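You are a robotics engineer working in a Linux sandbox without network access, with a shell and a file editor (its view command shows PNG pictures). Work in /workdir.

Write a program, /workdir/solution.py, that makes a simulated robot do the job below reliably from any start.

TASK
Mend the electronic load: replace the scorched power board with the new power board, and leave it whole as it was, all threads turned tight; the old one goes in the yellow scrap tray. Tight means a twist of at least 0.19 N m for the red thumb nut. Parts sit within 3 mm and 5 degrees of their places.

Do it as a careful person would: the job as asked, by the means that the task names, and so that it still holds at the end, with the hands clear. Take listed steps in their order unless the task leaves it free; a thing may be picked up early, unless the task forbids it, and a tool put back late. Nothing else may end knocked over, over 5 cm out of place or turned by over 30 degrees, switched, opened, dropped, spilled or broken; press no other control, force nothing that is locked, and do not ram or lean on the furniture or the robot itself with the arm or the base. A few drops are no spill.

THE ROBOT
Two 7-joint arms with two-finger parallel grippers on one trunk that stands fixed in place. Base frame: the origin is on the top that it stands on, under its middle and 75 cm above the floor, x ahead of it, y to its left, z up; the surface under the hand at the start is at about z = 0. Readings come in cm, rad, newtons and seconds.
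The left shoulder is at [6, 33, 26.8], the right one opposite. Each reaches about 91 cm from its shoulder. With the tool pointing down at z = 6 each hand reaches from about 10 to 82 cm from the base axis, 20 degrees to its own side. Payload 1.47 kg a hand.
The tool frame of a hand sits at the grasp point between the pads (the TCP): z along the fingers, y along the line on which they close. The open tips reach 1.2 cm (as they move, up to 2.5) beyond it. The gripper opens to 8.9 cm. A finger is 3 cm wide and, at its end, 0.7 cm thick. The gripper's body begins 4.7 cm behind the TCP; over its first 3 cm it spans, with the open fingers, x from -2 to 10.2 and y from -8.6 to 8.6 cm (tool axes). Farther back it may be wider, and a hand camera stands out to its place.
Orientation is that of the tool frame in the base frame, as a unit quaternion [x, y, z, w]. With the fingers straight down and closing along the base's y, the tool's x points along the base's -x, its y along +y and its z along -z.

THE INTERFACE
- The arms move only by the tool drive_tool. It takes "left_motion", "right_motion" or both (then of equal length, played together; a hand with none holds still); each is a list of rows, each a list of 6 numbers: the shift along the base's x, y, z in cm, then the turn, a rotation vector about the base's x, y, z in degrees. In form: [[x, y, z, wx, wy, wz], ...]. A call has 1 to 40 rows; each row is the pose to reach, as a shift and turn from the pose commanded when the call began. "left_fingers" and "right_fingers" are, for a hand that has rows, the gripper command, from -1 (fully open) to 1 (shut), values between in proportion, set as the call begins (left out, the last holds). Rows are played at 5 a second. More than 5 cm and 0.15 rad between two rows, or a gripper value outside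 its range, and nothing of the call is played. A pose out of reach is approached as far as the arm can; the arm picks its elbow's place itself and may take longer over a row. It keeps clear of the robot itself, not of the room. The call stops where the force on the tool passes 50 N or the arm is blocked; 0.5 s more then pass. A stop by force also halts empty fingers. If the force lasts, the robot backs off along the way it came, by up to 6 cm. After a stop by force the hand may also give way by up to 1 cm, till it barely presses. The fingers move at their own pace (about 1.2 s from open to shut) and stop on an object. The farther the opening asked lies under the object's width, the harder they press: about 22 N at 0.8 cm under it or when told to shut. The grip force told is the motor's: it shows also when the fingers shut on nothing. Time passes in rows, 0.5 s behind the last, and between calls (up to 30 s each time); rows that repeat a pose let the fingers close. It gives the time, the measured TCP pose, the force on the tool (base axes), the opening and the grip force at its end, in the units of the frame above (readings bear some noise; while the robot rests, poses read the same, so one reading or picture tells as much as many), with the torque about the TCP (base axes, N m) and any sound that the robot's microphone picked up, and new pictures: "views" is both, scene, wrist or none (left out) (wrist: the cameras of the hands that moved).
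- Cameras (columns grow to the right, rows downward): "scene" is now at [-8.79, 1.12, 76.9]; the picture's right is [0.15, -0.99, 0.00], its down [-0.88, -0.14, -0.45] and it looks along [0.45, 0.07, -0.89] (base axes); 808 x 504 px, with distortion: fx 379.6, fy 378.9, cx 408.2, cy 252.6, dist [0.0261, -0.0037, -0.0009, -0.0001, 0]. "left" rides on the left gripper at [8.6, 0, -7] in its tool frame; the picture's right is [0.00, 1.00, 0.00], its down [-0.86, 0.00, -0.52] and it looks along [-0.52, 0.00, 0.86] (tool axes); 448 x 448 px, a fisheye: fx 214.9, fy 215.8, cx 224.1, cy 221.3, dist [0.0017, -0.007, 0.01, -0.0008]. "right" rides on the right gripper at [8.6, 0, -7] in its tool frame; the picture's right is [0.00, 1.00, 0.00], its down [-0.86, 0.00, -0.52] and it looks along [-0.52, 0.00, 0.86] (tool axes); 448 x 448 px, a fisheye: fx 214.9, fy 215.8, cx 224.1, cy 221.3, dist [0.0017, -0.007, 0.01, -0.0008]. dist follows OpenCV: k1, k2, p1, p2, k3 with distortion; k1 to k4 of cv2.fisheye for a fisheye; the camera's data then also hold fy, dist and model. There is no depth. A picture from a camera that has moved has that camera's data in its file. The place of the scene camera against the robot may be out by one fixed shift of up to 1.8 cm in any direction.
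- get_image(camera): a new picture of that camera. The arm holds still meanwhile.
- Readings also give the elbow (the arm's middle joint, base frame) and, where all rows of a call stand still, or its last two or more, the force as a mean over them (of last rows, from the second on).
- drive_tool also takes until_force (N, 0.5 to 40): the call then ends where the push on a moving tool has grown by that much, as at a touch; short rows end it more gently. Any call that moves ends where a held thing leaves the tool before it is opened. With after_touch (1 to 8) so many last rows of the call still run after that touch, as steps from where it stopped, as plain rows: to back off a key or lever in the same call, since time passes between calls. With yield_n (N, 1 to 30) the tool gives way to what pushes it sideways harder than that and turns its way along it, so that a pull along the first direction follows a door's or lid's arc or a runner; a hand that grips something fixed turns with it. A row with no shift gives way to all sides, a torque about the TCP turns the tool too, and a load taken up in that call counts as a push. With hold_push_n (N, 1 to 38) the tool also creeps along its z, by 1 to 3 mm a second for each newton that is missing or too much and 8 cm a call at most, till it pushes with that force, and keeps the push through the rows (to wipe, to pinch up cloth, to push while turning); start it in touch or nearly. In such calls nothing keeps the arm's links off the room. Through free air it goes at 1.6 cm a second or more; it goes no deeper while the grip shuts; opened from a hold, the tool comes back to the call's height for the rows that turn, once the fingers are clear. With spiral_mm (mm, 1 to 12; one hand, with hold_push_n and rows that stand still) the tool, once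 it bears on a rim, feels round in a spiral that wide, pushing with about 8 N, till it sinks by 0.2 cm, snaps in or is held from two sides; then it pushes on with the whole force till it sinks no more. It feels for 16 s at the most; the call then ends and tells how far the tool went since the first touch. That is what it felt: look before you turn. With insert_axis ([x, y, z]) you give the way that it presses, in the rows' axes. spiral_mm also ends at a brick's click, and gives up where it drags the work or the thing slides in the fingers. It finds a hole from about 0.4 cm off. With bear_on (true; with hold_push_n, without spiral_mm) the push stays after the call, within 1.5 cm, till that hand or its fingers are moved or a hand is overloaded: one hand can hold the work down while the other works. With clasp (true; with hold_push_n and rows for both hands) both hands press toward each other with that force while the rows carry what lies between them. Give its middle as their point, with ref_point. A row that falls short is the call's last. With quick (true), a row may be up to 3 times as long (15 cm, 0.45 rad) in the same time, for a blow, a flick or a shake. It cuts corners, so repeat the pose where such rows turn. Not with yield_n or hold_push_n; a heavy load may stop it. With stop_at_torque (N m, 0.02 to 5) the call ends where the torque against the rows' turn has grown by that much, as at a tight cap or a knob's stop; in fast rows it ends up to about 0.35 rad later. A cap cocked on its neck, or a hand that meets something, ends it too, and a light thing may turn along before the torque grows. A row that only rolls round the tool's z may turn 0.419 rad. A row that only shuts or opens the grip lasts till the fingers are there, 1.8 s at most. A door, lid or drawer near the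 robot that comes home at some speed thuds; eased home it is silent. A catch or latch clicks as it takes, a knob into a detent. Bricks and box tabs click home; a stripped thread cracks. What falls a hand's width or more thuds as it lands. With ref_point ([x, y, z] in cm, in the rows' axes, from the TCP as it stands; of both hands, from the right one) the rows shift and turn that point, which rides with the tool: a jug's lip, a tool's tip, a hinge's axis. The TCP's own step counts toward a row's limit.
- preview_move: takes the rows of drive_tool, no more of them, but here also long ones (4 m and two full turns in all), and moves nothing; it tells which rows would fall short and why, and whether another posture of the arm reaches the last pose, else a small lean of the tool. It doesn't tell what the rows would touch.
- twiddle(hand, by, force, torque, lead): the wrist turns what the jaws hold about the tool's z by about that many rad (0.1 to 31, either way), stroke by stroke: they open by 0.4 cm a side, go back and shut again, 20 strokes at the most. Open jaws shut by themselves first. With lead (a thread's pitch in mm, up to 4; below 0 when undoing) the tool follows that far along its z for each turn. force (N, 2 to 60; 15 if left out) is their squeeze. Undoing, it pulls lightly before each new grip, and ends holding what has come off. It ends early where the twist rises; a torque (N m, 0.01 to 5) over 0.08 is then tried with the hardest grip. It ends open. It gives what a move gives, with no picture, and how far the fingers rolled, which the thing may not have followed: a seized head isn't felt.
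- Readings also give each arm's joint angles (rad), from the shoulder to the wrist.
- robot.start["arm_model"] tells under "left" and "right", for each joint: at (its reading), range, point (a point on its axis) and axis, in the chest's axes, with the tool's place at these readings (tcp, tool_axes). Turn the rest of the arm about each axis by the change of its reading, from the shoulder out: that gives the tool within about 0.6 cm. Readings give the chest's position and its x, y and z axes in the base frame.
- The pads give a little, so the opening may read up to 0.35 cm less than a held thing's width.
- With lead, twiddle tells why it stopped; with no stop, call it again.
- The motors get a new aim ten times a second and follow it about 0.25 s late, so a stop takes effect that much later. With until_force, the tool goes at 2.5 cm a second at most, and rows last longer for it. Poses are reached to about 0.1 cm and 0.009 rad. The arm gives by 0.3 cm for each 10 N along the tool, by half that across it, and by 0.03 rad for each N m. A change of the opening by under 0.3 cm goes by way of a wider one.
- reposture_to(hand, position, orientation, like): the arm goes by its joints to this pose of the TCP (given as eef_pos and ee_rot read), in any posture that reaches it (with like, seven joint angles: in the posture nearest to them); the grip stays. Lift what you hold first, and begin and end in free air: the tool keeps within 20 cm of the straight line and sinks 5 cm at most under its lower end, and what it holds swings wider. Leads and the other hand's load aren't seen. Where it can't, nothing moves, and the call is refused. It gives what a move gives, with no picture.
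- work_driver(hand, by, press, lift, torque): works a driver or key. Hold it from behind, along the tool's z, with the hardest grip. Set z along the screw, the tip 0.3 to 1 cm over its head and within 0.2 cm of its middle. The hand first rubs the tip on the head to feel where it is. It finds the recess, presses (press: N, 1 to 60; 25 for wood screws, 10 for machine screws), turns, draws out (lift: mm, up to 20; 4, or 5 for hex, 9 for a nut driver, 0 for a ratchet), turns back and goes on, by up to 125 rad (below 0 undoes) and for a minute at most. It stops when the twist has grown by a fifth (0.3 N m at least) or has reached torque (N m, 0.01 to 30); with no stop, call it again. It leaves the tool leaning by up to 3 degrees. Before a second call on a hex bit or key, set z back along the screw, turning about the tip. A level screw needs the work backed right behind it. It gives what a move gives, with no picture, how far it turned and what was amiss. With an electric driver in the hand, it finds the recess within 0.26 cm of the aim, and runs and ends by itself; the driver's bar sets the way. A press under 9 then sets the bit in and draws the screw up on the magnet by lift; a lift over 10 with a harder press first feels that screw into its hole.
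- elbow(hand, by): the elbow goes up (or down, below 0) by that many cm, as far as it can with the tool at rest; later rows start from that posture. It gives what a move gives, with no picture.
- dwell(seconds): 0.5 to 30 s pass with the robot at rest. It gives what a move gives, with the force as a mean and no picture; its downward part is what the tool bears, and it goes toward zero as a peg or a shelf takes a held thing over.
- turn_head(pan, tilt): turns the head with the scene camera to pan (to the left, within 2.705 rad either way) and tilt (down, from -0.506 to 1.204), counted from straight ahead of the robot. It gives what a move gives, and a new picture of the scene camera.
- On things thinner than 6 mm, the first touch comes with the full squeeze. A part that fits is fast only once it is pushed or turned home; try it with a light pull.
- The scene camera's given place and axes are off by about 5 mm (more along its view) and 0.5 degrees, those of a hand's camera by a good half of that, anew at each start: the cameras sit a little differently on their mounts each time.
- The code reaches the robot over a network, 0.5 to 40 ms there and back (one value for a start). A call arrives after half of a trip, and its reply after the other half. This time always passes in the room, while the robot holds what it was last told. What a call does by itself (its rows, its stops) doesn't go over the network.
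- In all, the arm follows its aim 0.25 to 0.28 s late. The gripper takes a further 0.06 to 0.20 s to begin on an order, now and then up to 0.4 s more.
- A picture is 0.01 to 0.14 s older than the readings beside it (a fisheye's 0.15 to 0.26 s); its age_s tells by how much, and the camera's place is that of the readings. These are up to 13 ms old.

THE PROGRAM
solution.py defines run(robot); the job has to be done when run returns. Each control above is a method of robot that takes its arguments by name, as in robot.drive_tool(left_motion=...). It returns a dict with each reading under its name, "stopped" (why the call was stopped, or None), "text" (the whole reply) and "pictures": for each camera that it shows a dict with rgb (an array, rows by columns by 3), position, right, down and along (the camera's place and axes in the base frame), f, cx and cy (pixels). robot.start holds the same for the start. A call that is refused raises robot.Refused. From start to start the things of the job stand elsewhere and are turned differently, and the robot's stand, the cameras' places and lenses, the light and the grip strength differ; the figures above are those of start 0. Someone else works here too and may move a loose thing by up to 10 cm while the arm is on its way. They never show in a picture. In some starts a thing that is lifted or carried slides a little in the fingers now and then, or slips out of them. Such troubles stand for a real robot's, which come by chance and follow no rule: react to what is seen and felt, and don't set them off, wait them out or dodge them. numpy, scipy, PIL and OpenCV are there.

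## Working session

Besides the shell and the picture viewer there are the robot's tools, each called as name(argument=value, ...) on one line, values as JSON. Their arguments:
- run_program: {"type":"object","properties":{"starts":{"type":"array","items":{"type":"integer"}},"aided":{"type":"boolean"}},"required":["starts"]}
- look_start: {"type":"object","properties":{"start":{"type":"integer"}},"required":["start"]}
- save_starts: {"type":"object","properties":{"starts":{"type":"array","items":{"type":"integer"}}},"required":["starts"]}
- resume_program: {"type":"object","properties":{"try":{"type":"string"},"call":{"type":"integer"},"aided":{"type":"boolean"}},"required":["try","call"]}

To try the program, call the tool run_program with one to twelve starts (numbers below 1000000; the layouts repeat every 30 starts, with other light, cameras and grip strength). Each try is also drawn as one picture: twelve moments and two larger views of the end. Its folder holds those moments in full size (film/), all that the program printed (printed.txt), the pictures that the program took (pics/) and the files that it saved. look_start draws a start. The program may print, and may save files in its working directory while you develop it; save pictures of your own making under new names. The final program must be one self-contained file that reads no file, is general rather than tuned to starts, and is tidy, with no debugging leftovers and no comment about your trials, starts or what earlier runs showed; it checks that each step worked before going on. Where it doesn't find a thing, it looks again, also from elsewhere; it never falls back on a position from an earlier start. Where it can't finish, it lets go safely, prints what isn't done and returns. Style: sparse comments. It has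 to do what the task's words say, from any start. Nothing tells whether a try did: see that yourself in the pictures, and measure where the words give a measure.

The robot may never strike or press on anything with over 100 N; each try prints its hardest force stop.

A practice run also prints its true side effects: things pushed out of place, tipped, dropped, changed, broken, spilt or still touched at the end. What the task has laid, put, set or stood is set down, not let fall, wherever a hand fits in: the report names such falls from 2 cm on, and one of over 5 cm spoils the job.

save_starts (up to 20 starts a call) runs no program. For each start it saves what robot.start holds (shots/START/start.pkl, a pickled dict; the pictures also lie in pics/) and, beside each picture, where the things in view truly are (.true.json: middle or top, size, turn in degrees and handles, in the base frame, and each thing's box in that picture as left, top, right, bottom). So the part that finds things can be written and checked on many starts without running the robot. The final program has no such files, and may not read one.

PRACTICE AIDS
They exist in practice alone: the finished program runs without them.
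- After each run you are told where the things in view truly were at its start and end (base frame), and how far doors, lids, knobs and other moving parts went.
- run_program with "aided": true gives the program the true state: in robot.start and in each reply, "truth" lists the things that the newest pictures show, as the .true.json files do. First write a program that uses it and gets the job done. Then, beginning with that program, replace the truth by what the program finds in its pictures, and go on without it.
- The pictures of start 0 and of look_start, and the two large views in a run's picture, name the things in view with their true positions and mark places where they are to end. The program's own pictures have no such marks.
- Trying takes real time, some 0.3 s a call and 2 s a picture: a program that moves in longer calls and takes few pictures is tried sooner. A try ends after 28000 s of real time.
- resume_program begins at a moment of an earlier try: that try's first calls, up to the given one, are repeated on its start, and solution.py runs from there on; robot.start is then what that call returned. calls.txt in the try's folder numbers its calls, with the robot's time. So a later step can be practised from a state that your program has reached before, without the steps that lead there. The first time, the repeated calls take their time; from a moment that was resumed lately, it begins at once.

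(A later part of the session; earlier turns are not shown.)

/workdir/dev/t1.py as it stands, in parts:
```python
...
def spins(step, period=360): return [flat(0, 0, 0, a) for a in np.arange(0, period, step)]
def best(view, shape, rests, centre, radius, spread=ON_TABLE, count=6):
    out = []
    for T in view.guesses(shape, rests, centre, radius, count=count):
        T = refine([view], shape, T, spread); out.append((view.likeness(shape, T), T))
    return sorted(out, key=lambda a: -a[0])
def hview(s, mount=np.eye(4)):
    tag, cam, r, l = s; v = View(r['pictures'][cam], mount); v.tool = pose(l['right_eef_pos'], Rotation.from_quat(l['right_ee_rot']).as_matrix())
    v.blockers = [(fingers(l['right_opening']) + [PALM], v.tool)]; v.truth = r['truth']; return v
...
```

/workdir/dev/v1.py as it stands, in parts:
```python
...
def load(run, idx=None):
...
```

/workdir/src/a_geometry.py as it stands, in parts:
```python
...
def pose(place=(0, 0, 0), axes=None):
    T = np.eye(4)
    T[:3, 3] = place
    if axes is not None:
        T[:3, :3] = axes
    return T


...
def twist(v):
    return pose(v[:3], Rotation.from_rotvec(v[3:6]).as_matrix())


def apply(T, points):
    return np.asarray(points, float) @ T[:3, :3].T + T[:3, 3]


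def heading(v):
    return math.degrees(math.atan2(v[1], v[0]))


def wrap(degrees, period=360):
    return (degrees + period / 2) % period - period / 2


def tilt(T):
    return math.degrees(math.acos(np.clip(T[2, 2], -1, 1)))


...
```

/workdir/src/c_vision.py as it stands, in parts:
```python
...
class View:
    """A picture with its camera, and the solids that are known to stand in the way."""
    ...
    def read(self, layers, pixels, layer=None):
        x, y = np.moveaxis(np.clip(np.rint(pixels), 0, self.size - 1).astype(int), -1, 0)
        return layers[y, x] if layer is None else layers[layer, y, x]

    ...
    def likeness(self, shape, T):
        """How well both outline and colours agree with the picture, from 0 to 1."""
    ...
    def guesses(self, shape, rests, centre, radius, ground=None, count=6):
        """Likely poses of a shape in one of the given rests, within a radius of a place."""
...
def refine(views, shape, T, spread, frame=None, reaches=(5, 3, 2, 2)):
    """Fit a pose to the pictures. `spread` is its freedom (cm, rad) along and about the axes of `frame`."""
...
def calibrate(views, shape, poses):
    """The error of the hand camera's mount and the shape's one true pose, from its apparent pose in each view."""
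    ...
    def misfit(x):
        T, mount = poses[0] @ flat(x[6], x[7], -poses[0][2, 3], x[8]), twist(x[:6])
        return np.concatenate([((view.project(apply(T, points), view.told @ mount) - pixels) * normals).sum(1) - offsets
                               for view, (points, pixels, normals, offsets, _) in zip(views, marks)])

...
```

View /workdir/start0/pics/000_scene.png

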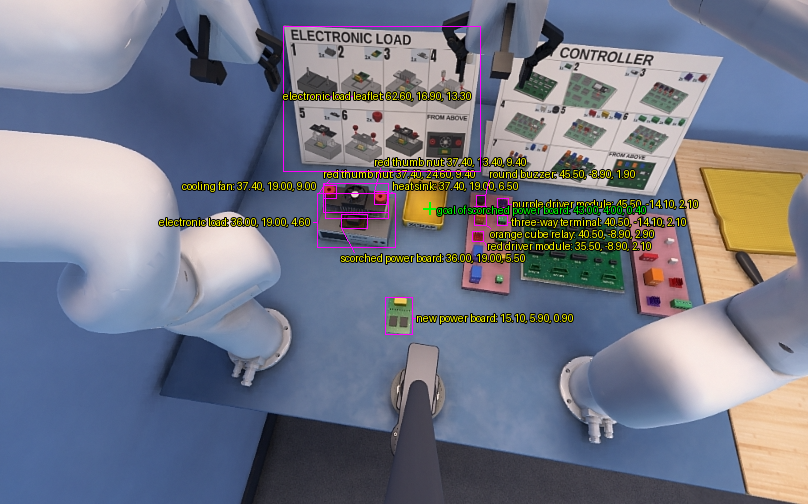

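View /workdir/v/a.png

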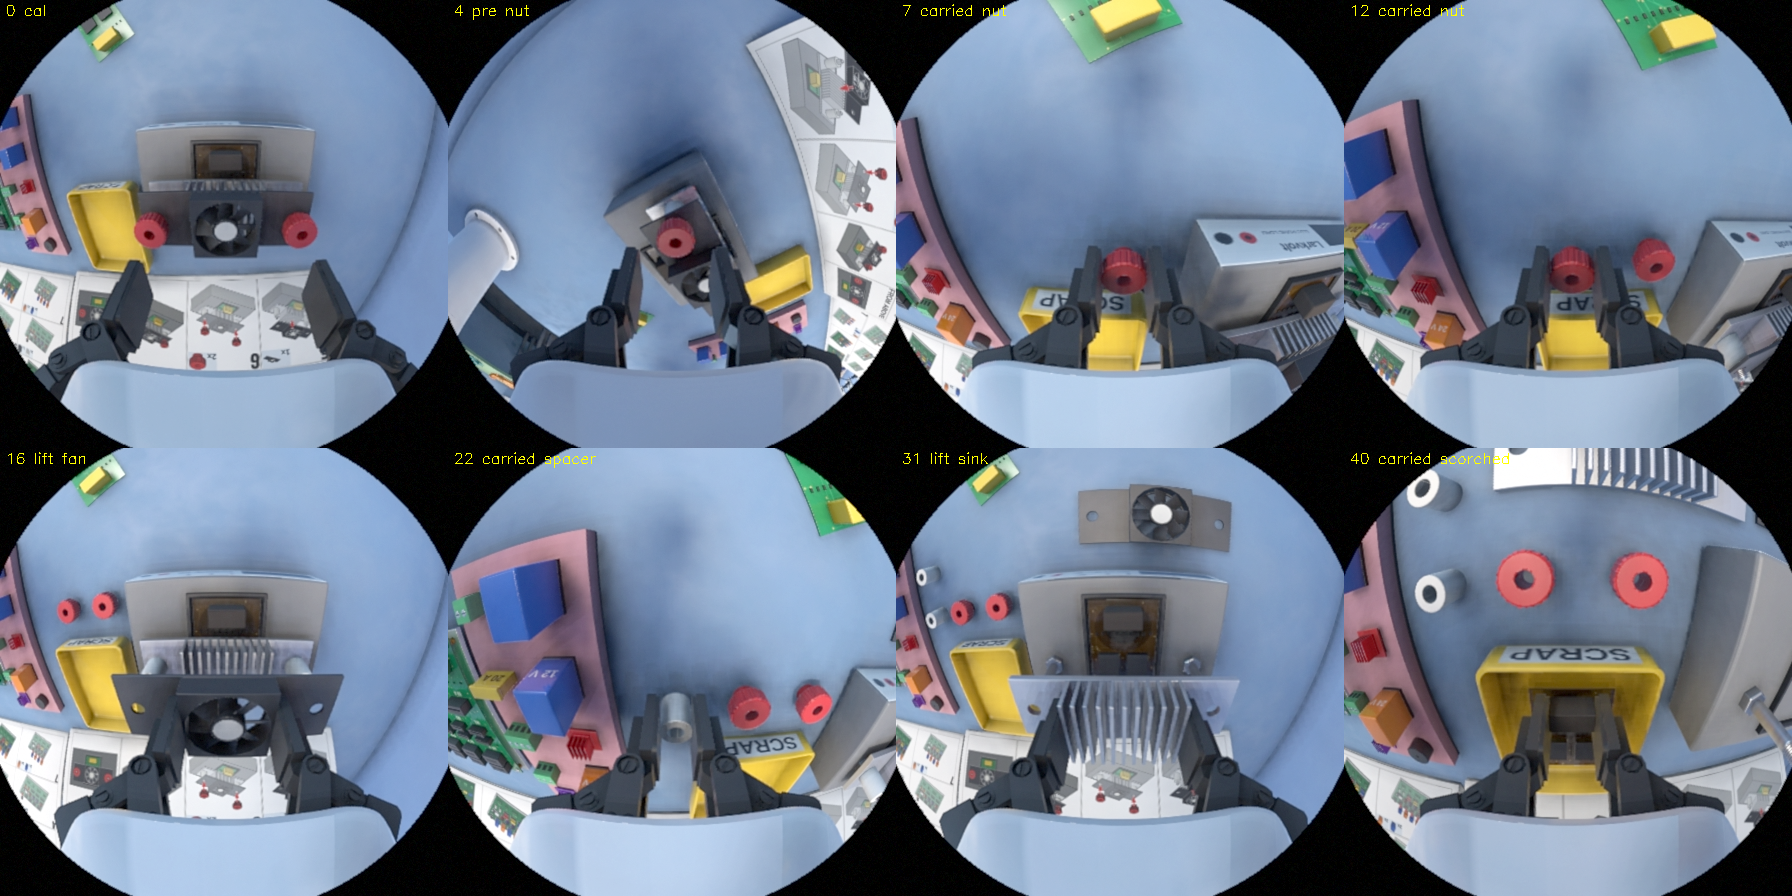

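```bash
cd /workdir && cat > dev/scenes.py <<'EOF'
import pickle, glob, cv2, numpy as np, sys
ims=[]
for run in sorted(glob.glob('/workdir/runs/010*')):
    sh=pickle.load(open(run+'/shots.pkl','rb')); im=sh[0][2]['pictures']['scene']['rgb'][:,100:708,::-1].copy()
    cv2.putText(im,run[-12:],(5,15),0,0.5,(0,255,255),1); ims.append(im)
cv2.imwrite('/workdir/v/b.png',np.vstack([np.hstack(ims[i:i+3]) for i in (0,3)]))
EOF
python3 dev/scenes.py; python3 - <<'EOF'
import pickle
s=pickle.load(open('/workdir/shots/0/start.pkl','rb'))
print(s.keys()); print(s['arm_model']['right'])
print({k:v for k,v in s['pictures']['right'].items() if k!='rgb'})
EOF
```

```text
dict_keys(['stopped', 'text', 'clock', 'left_eef_pos', 'left_ee_rot', 'left_wrist_force', 'left_ft_torque', 'left_opening', 'left_grip_force', 'left_joint angles', 'left_elbow', 'right_eef_pos', 'right_ee_rot', 'right_wrist_force', 'right_ft_torque', 'right_opening', 'right_grip_force', 'right_joint angles', 'right_elbow', 'chest position', 'chest axes', 'head pan, tilt', 'pictures', 'arm_model'])
{'at': [0.47665, 0.04643, 0.14224, 1.61303, -0.00663, 1.48266, -2.52235], 'range': [[-3.05433, 3.05433], [-2.02458, 2.05949], [-3.05433, 3.05433], [-0.05236, 3.15905], [-3.05433, 3.05433], [-1.65806, 3.10669], [-3.05433, 3.05433]], 'point': [[6.0, -33.0, 0.0], [6.0, -33.0, 0.0], [7.21, -32.38, 29.27], [11.48, -29.33, 29.03], [39.84, -9.17, 33.74], [39.84, -9.17, 33.74], [46.03, -4.76, 24.04]], 'axis': [[0.0, 0.0, 1.0], [-0.4588, 0.8885, 0.0], [0.0412, 0.0213, 0.9989], [-0.58, 0.8146, 0.0066], [0.8111, 0.5783, -0.088], [-0.5805, 0.8142, 0.0], [0.0, 0.0, -1.0]], 'slides': [False, False, False, False, False, False, False], 'tcp': [46.03, -4.76, 9.06], 'tool_axes': [[-1.0, -0.0001, 0.0], [-0.0001, 1.0, 0.0], [0.0, 0.0, -1.0]]}
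{'position': array([37.42, -4.8 , 42.94]), 'right': array([-7.e-04,  1.e+00,  4.e-04]), 'down': array([8.562e-01, 4.000e-04, 5.167e-01]), 'along': array([ 5.167e-01,  6.000e-04, -8.562e-01]), 'f': 214.9, 'cx': 224.1, 'cy': 221.3, 'fy': 215.8, 'dist': array([ 0.0017, -0.007 ,  0.01  , -0.0008]), 'model': 'fisheye', 'age_s': 0.191}
```

View /workdir/v/b.png

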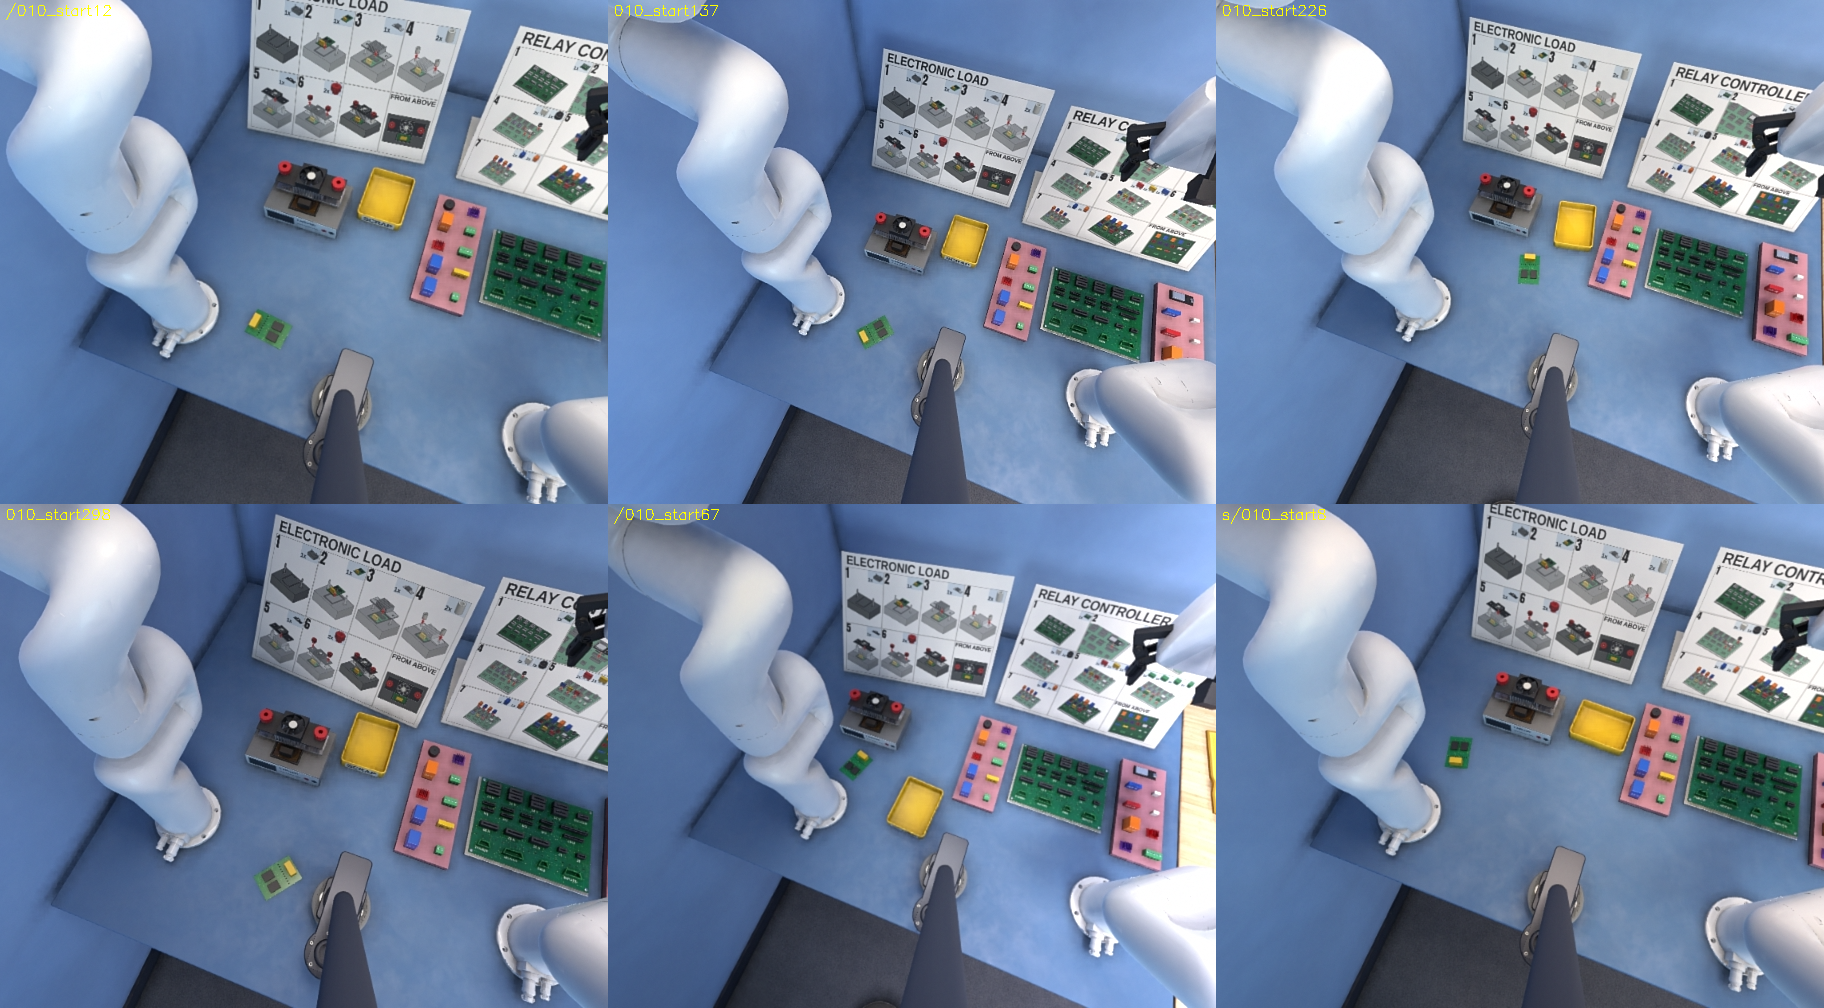

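```bash
cd /workdir && python3 - <<'EOF'
import pickle, numpy as np
np.set_printoptions(precision=3, suppress=True, linewidth=200)
d, cal = pickle.load(open('dev/dims.pkl','rb'))
print(type(cal), cal if not isinstance(cal, dict) else {k:v for k,v in list(cal.items())[:3]})
sh=pickle.load(open('runs/008_start30/shots.pkl','rb'))
for s in sh: print(s[0], s[1], s[3]['right_eef_pos'], s[3]['right_ee_rot'], s[3]['right_opening'])
print([ (t['name'], t) for t in sh[3][2]['truth']][:12])
EOF
grep -n "cal\[" dev/v1.py | head; grep -n "def cam" -A8 dev/v1.py | head -30
```

```text
<class 'dict'> {'007_start26': array([-0.176, -0.139,  0.218, -0.003, -0.002, -0.001]), '008_start30': array([ 0.259,  0.482,  0.349, -0.006, -0.001, -0.   ]), '008_start67': array([ 0.236, -0.2  , -0.082, -0.007, -0.005,  0.003])}
scene scene [34.09, -22.21, 36.99] [0.0, 1.0, 0.0, 0.0] 8.86
high right [36.07, 17.08, 24.04] [0.0, 1.0, 0.0, 0.0] 8.86
cal 0 right [38.16, 19.0, 14.07] [0.001, 1.0, 0.0, 0.0] 8.86
cal -90 right [37.31, 16.8, 14.02] [0.706, 0.708, 0.001, -0.001] 8.86
cal -180 right [34.31, 19.17, 16.08] [1.0, -0.002, -0.002, -0.003] 8.86
cal -270 right [37.46, 20.93, 13.94] [0.708, -0.706, -0.001, 0.001] 8.86
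cal -225 right [38.66, 17.49, 19.07] [0.924, -0.382, 0.001, -0.002] 8.86
cal -135 right [37.46, 19.05, 14.48] [0.925, 0.38, 0.004, 0.002] 8.86
cal -45 right [35.34, 21.08, 18.08] [0.383, 0.924, 0.0, 0.001] 8.86
cal 30 right [40.87, 21.1, 16.95] [-0.261, 0.965, 0.001, 0.002] 8.86
scrap right [43.12, 3.99, 18.06] [-0.002, 1.0, -0.001, -0.002] 8.86
new power board right [14.88, 5.67, 18.32] [0.499, 0.866, 0.001, 0.002] 8.86
[('new power board', {'name': 'new power board', 'centre': [15.1, 5.9, 0.9], 'size': [5.0, 7.6, 1.9], 'yaw': 93.0, 'tilt': 0, 'foot_top_z': [0.0, 1.9]}), ('heat sink', {'name': 'heat sink', 'centre': [37.4, 19.0, 6.5], 'size': [13.6, 4.6, 2.6], 'yaw': -90.0, 'tilt': 0, 'foot_top_z': [5.2, 7.8]}), ('cooling fan', {'name': 'cooling fan', 'centre': [37.4, 19.0, 9.0], 'size': [13.6, 5.0, 1.8], 'yaw': -90.0, 'tilt': 0, 'foot_top_z': [8.1, 9.9]}), ('red thumb nut', {'name': 'red thumb nut', 'centre': [37.4, 24.6, 9.4], 'size': [2.6, 2.6, 2.0], 'yaw': -90.0, 'tilt': 0, 'foot_top_z': [8.4, 10.4]}), ('red thumb nut', {'name': 'red thumb nut', 'centre': [37.4, 13.4, 9.4], 'size': [2.6, 2.6, 2.0], 'yaw': -90.0, 'tilt': 0, 'foot_top_z': [8.4, 10.4]}), ('scorched power board', {'name': 'scorched power board', 'centre': [36.0, 19.0, 5.5], 'size': [5.0, 7.6, 1.9], 'yaw': -90.0, 'tilt': 0, 'foot_top_z': [4.6, 6.5]}), ('scrap', {'name': 'scrap', 'top': [43.0, 4.0, 0.4], 'size': [8.9, 11.9], 'yaw': -90.0}), ('electronic load', {'name': 'electronic load', 'centre': [36.0, 19.0, 4.6], 'size': [16.0, 11.0, 9.2], 'yaw': -90.0, 'tilt': 0, 'foot_top_z': [0.0, 9.2]}), ('yellow scrap tray', {'name': 'yellow scrap tray', 'centre': [43.0, 4.0, 1.4], 'size': [9.5, 12.5, 2.8], 'yaw': -90.0, 'tilt': 0, 'foot_top_z': [0.0, 2.8]}), ('electronic load leaflet', {'name': 'electronic load leaflet',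 'centre': [62.6, 16.8, 13.3], 'size': [42.0, 19.3, 26.5], 'yaw': -85.0, 'tilt': 0, 'foot_top_z': [0.0, 26.5]}), ('orange cube relay', {'name': 'orange cube relay', 'centre': [40.5, -8.9, 2.9], 'size': [2.1, 2.7, 4.0], 'yaw': -90.0, 'tilt': 0, 'foot_top_z': [0.9, 4.9]}), ('red driver module', {'name': 'red driver module', 'centre': [35.5, -8.9, 2.1], 'size': [2.4, 2.0, 2.3], 'yaw': -90.0, 'tilt': 0, 'foot_top_z': [0.9, 3.2]})]
116:            v.T = v.told @ twist(cal[v.run])
126:                for j in range(6): J[:, len(keys) + 6 * runs.index(v.run) + j] = f(P, v.told @ twist(cal[v.run] + 1e-4 * np.eye(6)[j]))
135:        for i, u in enumerate(runs): cal[u] = cal[u] + x[len(keys) + 6 * i:][:6]
136:        for i, k in enumerate(pk): cal[k] = cal.get(k, np.zeros(3)) + x[len(keys) + 6 * len(runs) + 3 * i:][:3]
140:    for v in V: v.T = v.told @ twist(cal[v.run])
```

```bash
cd /workdir && cat > dev/t2.py <<'EOF'
exec(open('/workdir/dev/t1.py').read().split("if __name__")[0])
cal = pickle.load(open('/workdir/dev/dims.pkl', 'rb'))[1]
subsets = {'0,-90,-180': (2,3,4), 'hi,0,-90,-180': (1,2,3,4), '0,-90,-135,-180': (2,3,7,4), '0,-45,-135,-180': (2,8,7,4), '0,-45,-90,-135': (2,8,3,7), 'all': range(1,10)}
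res = {k: [] for k in subsets}
for run in sorted(glob.glob('/workdir/runs/008*')):
    sh = pickle.load(open(run + '/shots.pkl', 'rb')); v = View(sh[0][2]['pictures']['scene'])
    T0 = best(v, whole, spins(8), (26, 14), 32)[0][1]
    tr = {t['name']: t for t in sh[2][2]['truth']}; c = np.array(tr['cooling fan']['centre'][:2]) - [1.4, 0]
    app = {}; t0 = time.time()
    for i in range(1, 10):
        v = hview(sh[i]); out = []
        for T in v.guesses(whole, [pose(axes=T0[:3, :3])], T0[:3, 3], 3, count=4):
            T = refine([v], whole, T, (1, 1, 1, .01, .01, .05), reaches=(8, 5, 3, 2, 2)); out.append((v.likeness(whole, T), T))
        app[i] = max(out, key=lambda a: a[0])
    print(run[-12:], np.array([app[i][0] for i in app]), '%.1fs' % (time.time() - t0))
    for k, idx in subsets.items():
        views = [hview(sh[i]) for i in idx]
        P = [app[i][1] for i in idx]
        for it in range(2):
            mount, T = calibrate(views, whole, P)
            for v in views: v.camera = v.told @ mount
            P = [T] * len(views)
        m = twist(cal[run.split('/')[-1]])
        # error of a point at TCP+2 in tool frame
        v = views[0]; p = apply(v.tool, [0, 0, 2.0]); q = apply(inv(v.told @ m), p); p2 = apply(v.told @ mount, q)
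        res[k].append([*(T[:2, 3] - c) * 10, wrap(heading(T[:, 0])), tilt(T), *apply(inv(v.tool), p2) * 10 - [0, 0, 20], min(v.likeness(whole, T) for v in views)])
for k, r in res.items():
    r = np.array(r); print(k, 'mean', r.mean(0), 'sd', r.std(0), 'max', abs(r).max(0), r[:, -1].min())
EOF
sed -i 's/poses\[0\] @ flat(x\[6\], x\[7\], -poses\[0\]\[2, 3\], x\[8\])/flat(*(poses[0][:2, 3] + x[6:8]), 0, heading(poses[0][:, 0]) + x[8])/' src/c_vision.py; python3 dev/t2.py
```

```text
008_start103 [0.74 0.76 0.84 0.81 0.8  0.71 0.76 0.79 0.85] 3.4s
008_start137 [0.86 0.82 0.79 0.86 0.81 0.72 0.8  0.78 0.9 ] 3.7s
008_start173 [0.78 0.8  0.85 0.9  0.83 0.77 0.81 0.8  0.89] 3.3s
008_start207 [0.76 0.77 0.78 0.78 0.77 0.73 0.77 0.74 0.77] 4.7s
008_start226 [0.85 0.84 0.88 0.84 0.86 0.75 0.76 0.78 0.8 ] 4.6s
008_start255 [0.68 0.76 0.8  0.78 0.69 0.69 0.76 0.76 0.76] 4.8s
008_start298 [0.8  0.82 0.86 0.88 0.85 0.79 0.8  0.78 0.88] 4.8s
/008_start30 [0.85 0.85 0.89 0.91 0.85 0.75 0.82 0.83 0.85] 4.8s
008_start303 [0.9  0.88 0.89 0.87 0.87 0.81 0.81 0.89 0.88] 4.4s
008_start344 [0.79 0.83 0.82 0.8  0.79 0.72 0.74 0.79 0.81] 5.1s
008_start381 [0.8  0.75 0.82 0.79 0.8  0.68 0.77 0.78 0.85] 4.5s
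/008_start67 [0.84 0.84 0.85 0.89 0.8  0.75 0.79 0.81 0.86] 5.1s
0,-90,-180 mean [-0.06 -0.05  0.52  0.    0.06  0.21  0.05  0.8 ] sd [0.53 0.32 1.12 0.   0.14 0.34 0.16 0.04] max [0.82 0.56 2.24 0.   0.35 0.92 0.37 0.87] 0.7171266300853085
hi,0,-90,-180 mean [-0.07 -0.04  0.34  0.    0.07  0.14  0.06  0.79] sd [0.53 0.31 0.56 0.   0.13 0.25 0.15 0.05] max [0.87 0.58 1.05 0.   0.33 0.52 0.39 0.86] 0.6748520151665577
0,-90,-135,-180 mean [-0.06  0.01 -0.11  0.    0.04 -0.03  0.03  0.78] sd [0.52 0.29 0.33 0.   0.11 0.28 0.18 0.03] max [0.81 0.57 0.77 0.   0.23 0.58 0.35 0.83] 0.7205953709756894
0,-45,-135,-180 mean [-0.05 -0.06  0.16  0.    0.12 -0.06 -0.01  0.77] sd [0.51 0.3  0.4  0.   0.12 0.25 0.18 0.03] max [0.87 0.52 0.79 0.   0.34 0.48 0.31 0.82] 0.7185083811065235
0,-45,-90,-135 mean [-0.07 -0.01  0.02  0.    0.09  0.03  0.01  0.77] sd [0.52 0.3  0.27 0.   0.18 0.24 0.17 0.03] max [0.92 0.5  0.51 0.   0.36 0.39 0.33 0.81] 0.7185723474500295
all mean [-0.13 -0.07  0.11  0.   -0.01 -0.05  0.06  0.73] sd [0.49 0.31 0.21 0.   0.13 0.19 0.16 0.04] max [0.78 0.54 0.65 0.   0.29 0.47 0.32 0.79] 0.6670155174796123
```

```bash
cd /workdir && python3 - <<'EOF'
import pickle, glob, re
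seen=set()
for f in glob.glob('runs/010*/log.pkl'):
    for name,k,r,tag in pickle.load(open(f,'rb')):
        if name=='preview_move':
            key=re.sub(r'[-\d.]+','#',r)
            if key not in seen: seen.add(key); print(r[:600]); print()
EOF
cat runs/007_start26/printed.txt | grep -v "^stroke\|^     \|^stopped" | cut -c1-170 | head -70
```

```text
every row is in reach

right hand would fall short: row 4 (row 4: the arm would meet the robot's body; short by 7.2 cm and 0.0 rad; no clear posture reaches the last pose from here; it does with the tool turned by [0.192, 0.192, 0.0] rad about the base axes)

right hand would fall short: row 3, 4 (row 3: the arm would meet the other arm; short by 0.5 cm and 0.0 rad; another posture of the arm reaches the last pose)

right hand would fall short: row 3, 4 (row 3: the arm would meet the other arm; short by 3.2 cm and 0.0 rad; no clear posture reaches the last pose from here; it does with the tool turned by [0.192, -0.192, 0.0] rad about the base axes)

right hand would fall short: row 2, 3, 4 (row 2: joint 1, 2, 7 at its end (1 is at the shoulder); short by 0.0 cm and 0.663 rad; another posture of the arm reaches the last pose)

right hand would fall short: row 3, 4 (row 3: joint 1 at its end (1 is at the shoulder); short by 13.0 cm and 0.0 rad; another posture of the arm reaches the last pose)

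right hand would fall short: row 2, 3 (row 2: joint 1, 7 at its end (1 is at the shoulder); short by 0.0 cm and 1.012 rad; another posture of the arm reaches the last pose)

right hand would fall short: row 2, 3 (row 2: joint 1, 2, 7 at its end (1 is at the shoulder); short by 0.0 cm and 0.663 rad; another posture of the arm reaches the last pose)

right hand would fall short: row 2, 3, 4 (row 2: joint 7 at its end (1 is at the shoulder); short by 0.0 cm and 0.663 rad; another posture of the arm reaches the last pose)

right hand would fall short: row 2, 3, 4 (row 2: joint 1, 7 at its end (1 is at the shoulder); short by 0.0 cm and 0.663 rad; no clear posture reaches the last pose from here; it does with the tool turned by [0.227, -0.14, 0.0] rad about the base axes)

right hand would fall short: row 3, 4 (row 3: joint 1 at its end (1 is at the shoulder); short by 16.7 cm and 0.0 rad; no clear posture reaches the last pose from here; it does with the tool turned by [0.0, 0.262, 0.0] rad about the base axes)

right hand would fall short: row 3 (row 3: the arm is stretched; short by 1.3 cm and 0.0 rad; no clear posture reaches the last pose from here; it does with the tool turned by [0.262, -0.052, 0.0] rad about the base axes)

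right hand would fall short: row 2, 3 (row 2: joint 1, 7 at its end (1 is at the shoulder); short by 0.0 cm and 0.663 rad; no clear posture reaches the last pose from here; it does with the tool turned by [0.227, -0.14, 0.0] rad about the base axes)

right hand would fall short: row 3 (row 3: the arm would meet the other arm; short by 0.5 cm and 0.0 rad; another posture of the arm reaches the last pose)

right hand would fall short: row 3, 4 (row 3: the arm would meet the robot's body; short by 1.5 cm and 0.0 rad; no clear posture reaches the last pose from here; it does with the tool turned by [-0.122, -0.227, 0.0] rad about the base axes)

right hand would fall short: row 2, 3, 4 (row 2: joint 7 at its end (1 is at the shoulder); short by 0.0 cm and 0.663 rad; no clear posture reaches the last pose from here; it does with the tool turned by [-0.506, -0.14, 0.0] rad about the base axes)

right hand would fall short: row 2, 3, 4 (row 2: joint 1, 7 at its end (1 is at the shoulder); short by 0.0 cm and 0.14 rad; another posture of the arm reaches the last pose)

right hand would fall short: row 4 (row 4: joint 1, 7 at its end (1 is at the shoulder); short by 10.8 cm and 0.0 rad; no clear posture reaches the last pose from here; it does with the tool turned by [-0.262, 0.0, 0.0] rad about the base axes)

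set nut t 156.7 p [32.95, 7.01, 3.15] F [0.3, 0.3, 1.0] T [-0.01, 0.02, -0.05] open 2.54 28.0 []
set nut t 295.0 p [32.96, 2.02, 3.22] F [0.1, -0.3, 0.6] T [0.0, -0.03, -0.03] open 2.57 28.1 []
grip fan t 307.8 p [37.38, 19.01, 10.98] F [0.39, -0.11, 0.23] T [0.01, -0.01, -0.01] open 5.01 27.2 []
lift fan t 310.2 p [37.39, 19.03, 13.46] F [-0.11, 0.27, -0.75] T [0.02, 0.02, 0.0] open 5.01 27.2 []
set fan t 317.1 p [25.56, 21.98, 2.88] F [0.3, 0.3, 1.0] T [-0.04, -0.03, 0.01] open 5.01 27.2 []
grip spacer t 328.4 p [37.36, 24.62, 9.11] F [-0.13, 0.24, 0.0] T [-0.01, -0.01, 0.01] open 1.83 27.8 []
lift spacer t 331.3 p [37.43, 24.58, 13.44] F [0.12, -0.01, -0.22] T [0.0, 0.0, -0.01] open 1.83 27.8 []
set spacer t 339.5 p [32.98, -2.54, 3.38] F [0.0, 0.1, 0.6] T [-0.01, -0.01, -0.05] open 1.83 28.0 []
grip spacer t 353.0 p [37.37, 13.37, 9.11] F [0.1, -0.05, -0.1] T [0.01, 0.02, 0.0] open 1.79 27.8 []
lift spacer t 356.0 p [37.39, 13.41, 13.54] F [0.01, -0.24, 0.08] T [0.02, 0.02, 0.0] open 1.79 27.7 []
set spacer t 364.0 p [27.98, -2.48, 3.38] F [-0.7, 0.8, 0.8] T [-0.02, -0.01, 0.02] open 1.79 28.0 []
grip sink t 377.2 p [37.36, 19.05, 8.24] F [-0.32, -1.27, 1.43] T [-0.28, 0.02, -0.04] open 6.2 27.3 []
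lift sink t 380.4 p [37.46, 19.0, 12.86] F [-0.07, -0.33, -1.3] T [-0.03, 0.0, -0.06] open 6.2 28.1 []
set sink t 387.5 p [26.02, 7.04, 3.05] F [-0.4, 0.5, -1.4] T [0.01, 0.01, -0.02] open 6.2 27.6 []
grip scorched t 411.9 p [33.54, 19.04, 7.73] F [-0.25, -0.16, -0.15] T [-0.03, 0.03, 0.0] open 2.61 28.2 []
lift scorched t 414.5 p [33.49, 18.93, 11.0] F [0.2, -0.27, -0.25] T [0.01, 0.05, -0.02] open 2.61 27.9 []
set scorched t 421.6 p [40.52, 4.1, 3.52] F [0.8, 0.0, 0.3] T [-0.01, 0.01, -0.04] open 2.61 27.9 []
grip new t 448.9 p [20.11, 6.78, 3.23] F [0.07, -0.14, -0.12] T [-0.01, -0.05, 0.0] open 2.62 28.0 []
lift new t 451.3 p [20.15, 6.78, 6.01] F [0.04, -0.1, -0.44] T [0.01, -0.03, 0.02] open 2.62 27.6 []
fit new t 462.7 p [33.47, 19.03, 7.84] F [0.0, 0.0, 0.3] T [-0.05, 0.05, 0.02] open 2.62 28.1 []
grip sink t 474.0 p [26.02, 7.02, 2.92] F [0.05, -0.12, 0.21] T [0.0, 0.0, -0.01] open 6.22 27.4 []
lift sink t 476.6 p [25.98, 6.97, 5.95] F [-0.19, 0.26, -1.45] T [-0.02, -0.03, 0.01] open 6.22 27.4 []
fit sink t 487.7 p [37.38, 18.99, 7.65] F [-0.5, -0.5, 0.0] T [-0.01, 0.04, 0.0] open 0.01 22.8 []
grip spacer t 501.2 p [32.99, -2.45, 3.35] F [-0.12, 0.24, 0.06] T [0.01, 0.0, 0.01] open 1.81 28.5 []
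lift spacer t 503.6 p [32.97, -2.48, 6.01] F [0.01, -0.17, 0.15] T [0.02, -0.01, -0.03] open 1.81 28.0 []
fit spacer t 514.5 p [37.4, 24.57, 8.64] F [0.2, 1.2, -0.1] T [-0.03, 0.0, 0.0] open 1.81 28.0 []
grip spacer t 527.8 p [28.0, -2.44, 3.32] F [0.24, -0.19, -0.35] T [0.01, -0.03, 0.01] open 1.78 27.8 []
lift spacer t 530.2 p [27.99, -2.46, 6.07] F [-0.18, -0.33, 0.06] T [0.01, 0.02, 0.02] open 1.78 27.8 []
fit spacer t 540.5 p [37.45, 13.31, 11.43] F [0.0, 0.6, 0.4] T [0.0, 0.02, -0.01] open 1.78 28.0 []
grip fan t 554.3 p [25.58, 22.0, 2.83] F [-0.12, 0.27, 0.14] T [0.05, -0.05, 0.0] open 4.99 27.4 []
lift fan t 556.9 p [25.54, 21.96, 5.98] F [-0.25, -0.41, -0.57] T [-0.01, -0.02, -0.01] open 4.99 26.9 []
fit fan t 565.1 p [37.38, 18.95, 10.55] F [0.3, 0.2, -0.7] T [0.0, -0.03, -0.01] open 4.99 27.2 []
grip nut t 577.1 p [33.02, 6.97, 3.13] F [0.33, 0.06, 0.15] T [0.03, 0.01, -0.03] open 2.57 27.8 []
lift nut t 579.5 p [33.05, 7.03, 5.99] F [-0.24, 0.15, -0.17] T [0.0, 0.02, 0.0] open 2.57 28.3 []
touch t 588.5 p [37.44, 24.66, 12.25] F [0.2, 0.6, 1.1] T [-0.02, 0.0, 0.01] open 2.57 27.9 []
in 0 None t 590.6 p [37.37, 24.52, 12.19] F [-1.2, -4.4, 0.2] T [-0.01, 0.03, 0.05] open 2.57 27.8 []
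pull stopped in row 3 (right hand): the force on the tool changed by as much as was asked; the commanded pose now lies on the row's line, as far along as the tool got
in 1 None t 601.4 p [37.38, 24.57, 12.11] F [-2.8, -5.5, 1.0] T [0.01, -0.02, 0.03] open 2.53 28.0 []
pull stopped in row 3 (right hand): the force on the tool changed by as much as was asked; the commanded pose now lies on the row's line, as far along as the tool got
in 2 None t 610.1 p [37.42, 24.59, 12.02] F [2.1, 1.5, 0.4] T [-0.03, -0.06, 0.01] open 2.56 27.8 []
pull stopped in row 3 (right hand): the force on the tool changed by as much as was asked; the commanded pose now lies on the row's line, as far along as the tool got
in 3 None t 618.8 p [37.44, 24.58, 11.89] F [0.7, -0.8, 1.0] T [0.0, -0.06, 0.04] open 2.57 27.7 []
in 4 None t 628.0 p [37.38, 24.57, 11.81] F [0.0, -3.4, 1.0] T [0.03, -0.03, -0.01] open 2.59 27.8 []
in 5 None t 638.2 p [37.39, 24.6, 11.69] F [-0.9, 0.9, -0.4] T [-0.03, 0.02, 0.05] open 2.57 27.7 []
in 6 None t 645.7 p [37.4, 24.61, 11.61] F [0.1, 0.2, 0.7] T [0.0, -0.01, -0.01] open 2.57 27.7 []
in 7 None t 653.3 p [37.39, 24.58, 11.57] F [-0.2, 0.0, 1.1] T [0.06, -0.01, -0.01] open 2.52 27.7 []
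in 8 None t 660.6 p [37.42, 24.6, 11.48] F [3.4, 2.5, -0.3] T [-0.03, -0.06, 0.03] open 2.51 28.1 []
in 9 None t 670.4 p [37.41, 24.57, 11.43] F [0.2, 0.5, 0.6] T [0.02, -0.02, -0.04] open 2.54 27.7 []
in 10 None t 680.2 p [37.38, 24.54, 11.32] F [-0.6, -4.4, 0.1] T [-0.01, 0.01, 0.0] open 2.61 27.9 []
in 11 stopped in row 8 (right hand): the torque grew by the amount asked; the commanded pose is now the measured one t 690.5 p [37.41, 24.57, 11.32] F [0.3, 0.3, 0.8] T [
tighten t 691.6 p [37.41, 24.57, 11.32] F [0.11, 0.26, 0.51] T [0.02, -0.02, 0.13] open 2.46 28.2 []
tighten t 692.8 p [37.41, 24.57, 11.32] F [0.17, 0.52, 0.31] T [0.0, -0.02, 0.15] open 2.46 28.0 []
tighten t 693.9 p [37.41, 24.57, 11.32] F [0.29, 0.45, 0.34] T [0.01, 0.03, 0.14] open 2.46 27.6 []
tighten t 695.1 p [37.41, 24.57, 11.31] F [0.23, -0.18, 0.01] T [0.02, 0.0, 0.19] open 2.46 28.1 []
tighten t 696.2 p [37.41, 24.57, 11.31] F [0.25, -0.18, 0.31] T [0.02, -0.01, 0.2] open 2.46 27.8 []
tighten t 697.4 p [37.41, 24.57, 11.31] F [0.08, -0.1, -0.02] T [0.0, -0.02, 0.17] open 2.46 28.2 []
tighten t 698.5 p [37.41, 24.57, 11.31] F [0.18, 0.13, -0.27] T [-0.01, 0.04, 0.26] open 2.46 28.0 []
tighten t 699.6 p [37.41, 24.57, 11.31] F [0.02, -0.12, 0.24] T [-0.01, -0.04, 0.19] open 2.46 27.9 []
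grip nut t 711.8 p [32.97, 2.0, 3.21] F [-0.21, -0.28, 0.06] T [0.03, -0.02, -0.03] open 2.57 27.9 []
lift nut t 714.2 p [33.05, 2.03, 6.03] F [-0.07, -0.19, -0.03] T [0.0, -0.01, 0.01] open 2.57 27.5 []
touch t 722.0 p [37.46, 13.4, 12.32] F [0.1, 0.2, 0.2] T [-0.01, -0.02, 0.03] open 2.57 27.7 []
in 0 None t 724.2 p [37.4, 13.36, 12.27] F [-1.2, -3.7, 0.9] T [-0.04, 0.02, 0.02] open 2.57 27.9 []
pull stopped in row 3 (right hand): the force on the tool changed by as much as was asked; the commanded pose now lies on the row's line, as far along as the tool got
in 1 None t 734.8 p [37.39, 13.38, 12.24] F [1.8, -4.0, 1.4] T [-0.11, -0.04, 0.03] open 2.52 28.0 []
pull stopped in row 2 (right hand): the force on the tool changed by as much as was asked; the commanded pose now lies on the row's line, as far along as the tool got
in 2 None t 744.8 p [37.41, 13.38, 12.2] F [-0.4, -3.1, 1.0] T [0.07, 0.21, 0.0] open 2.57 27.6 []
pull stopped in row 3 (right hand): the force on the tool changed by as much as was asked; the commanded pose now lies on the row's line, as far along as the tool got
in 3 None t 756.0 p [37.38, 13.34, 12.04] F [1.3, -4.7, 0.8] T [-0.01, 0.06, 0.01] open 2.58 28.1 []
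in 4 None t 763.9 p [37.4, 13.37, 11.98] F [0.5, -0.5, -0.1] T [0.05, 0.03, -0.04] open 2.62 27.8 []
in 5 None t 773.5 p [37.43, 13.41, 11.93] F [-0.6, -0.8, 2.8] T [0.0, 0.02, 0.03] open 2.58 28.2 []
```

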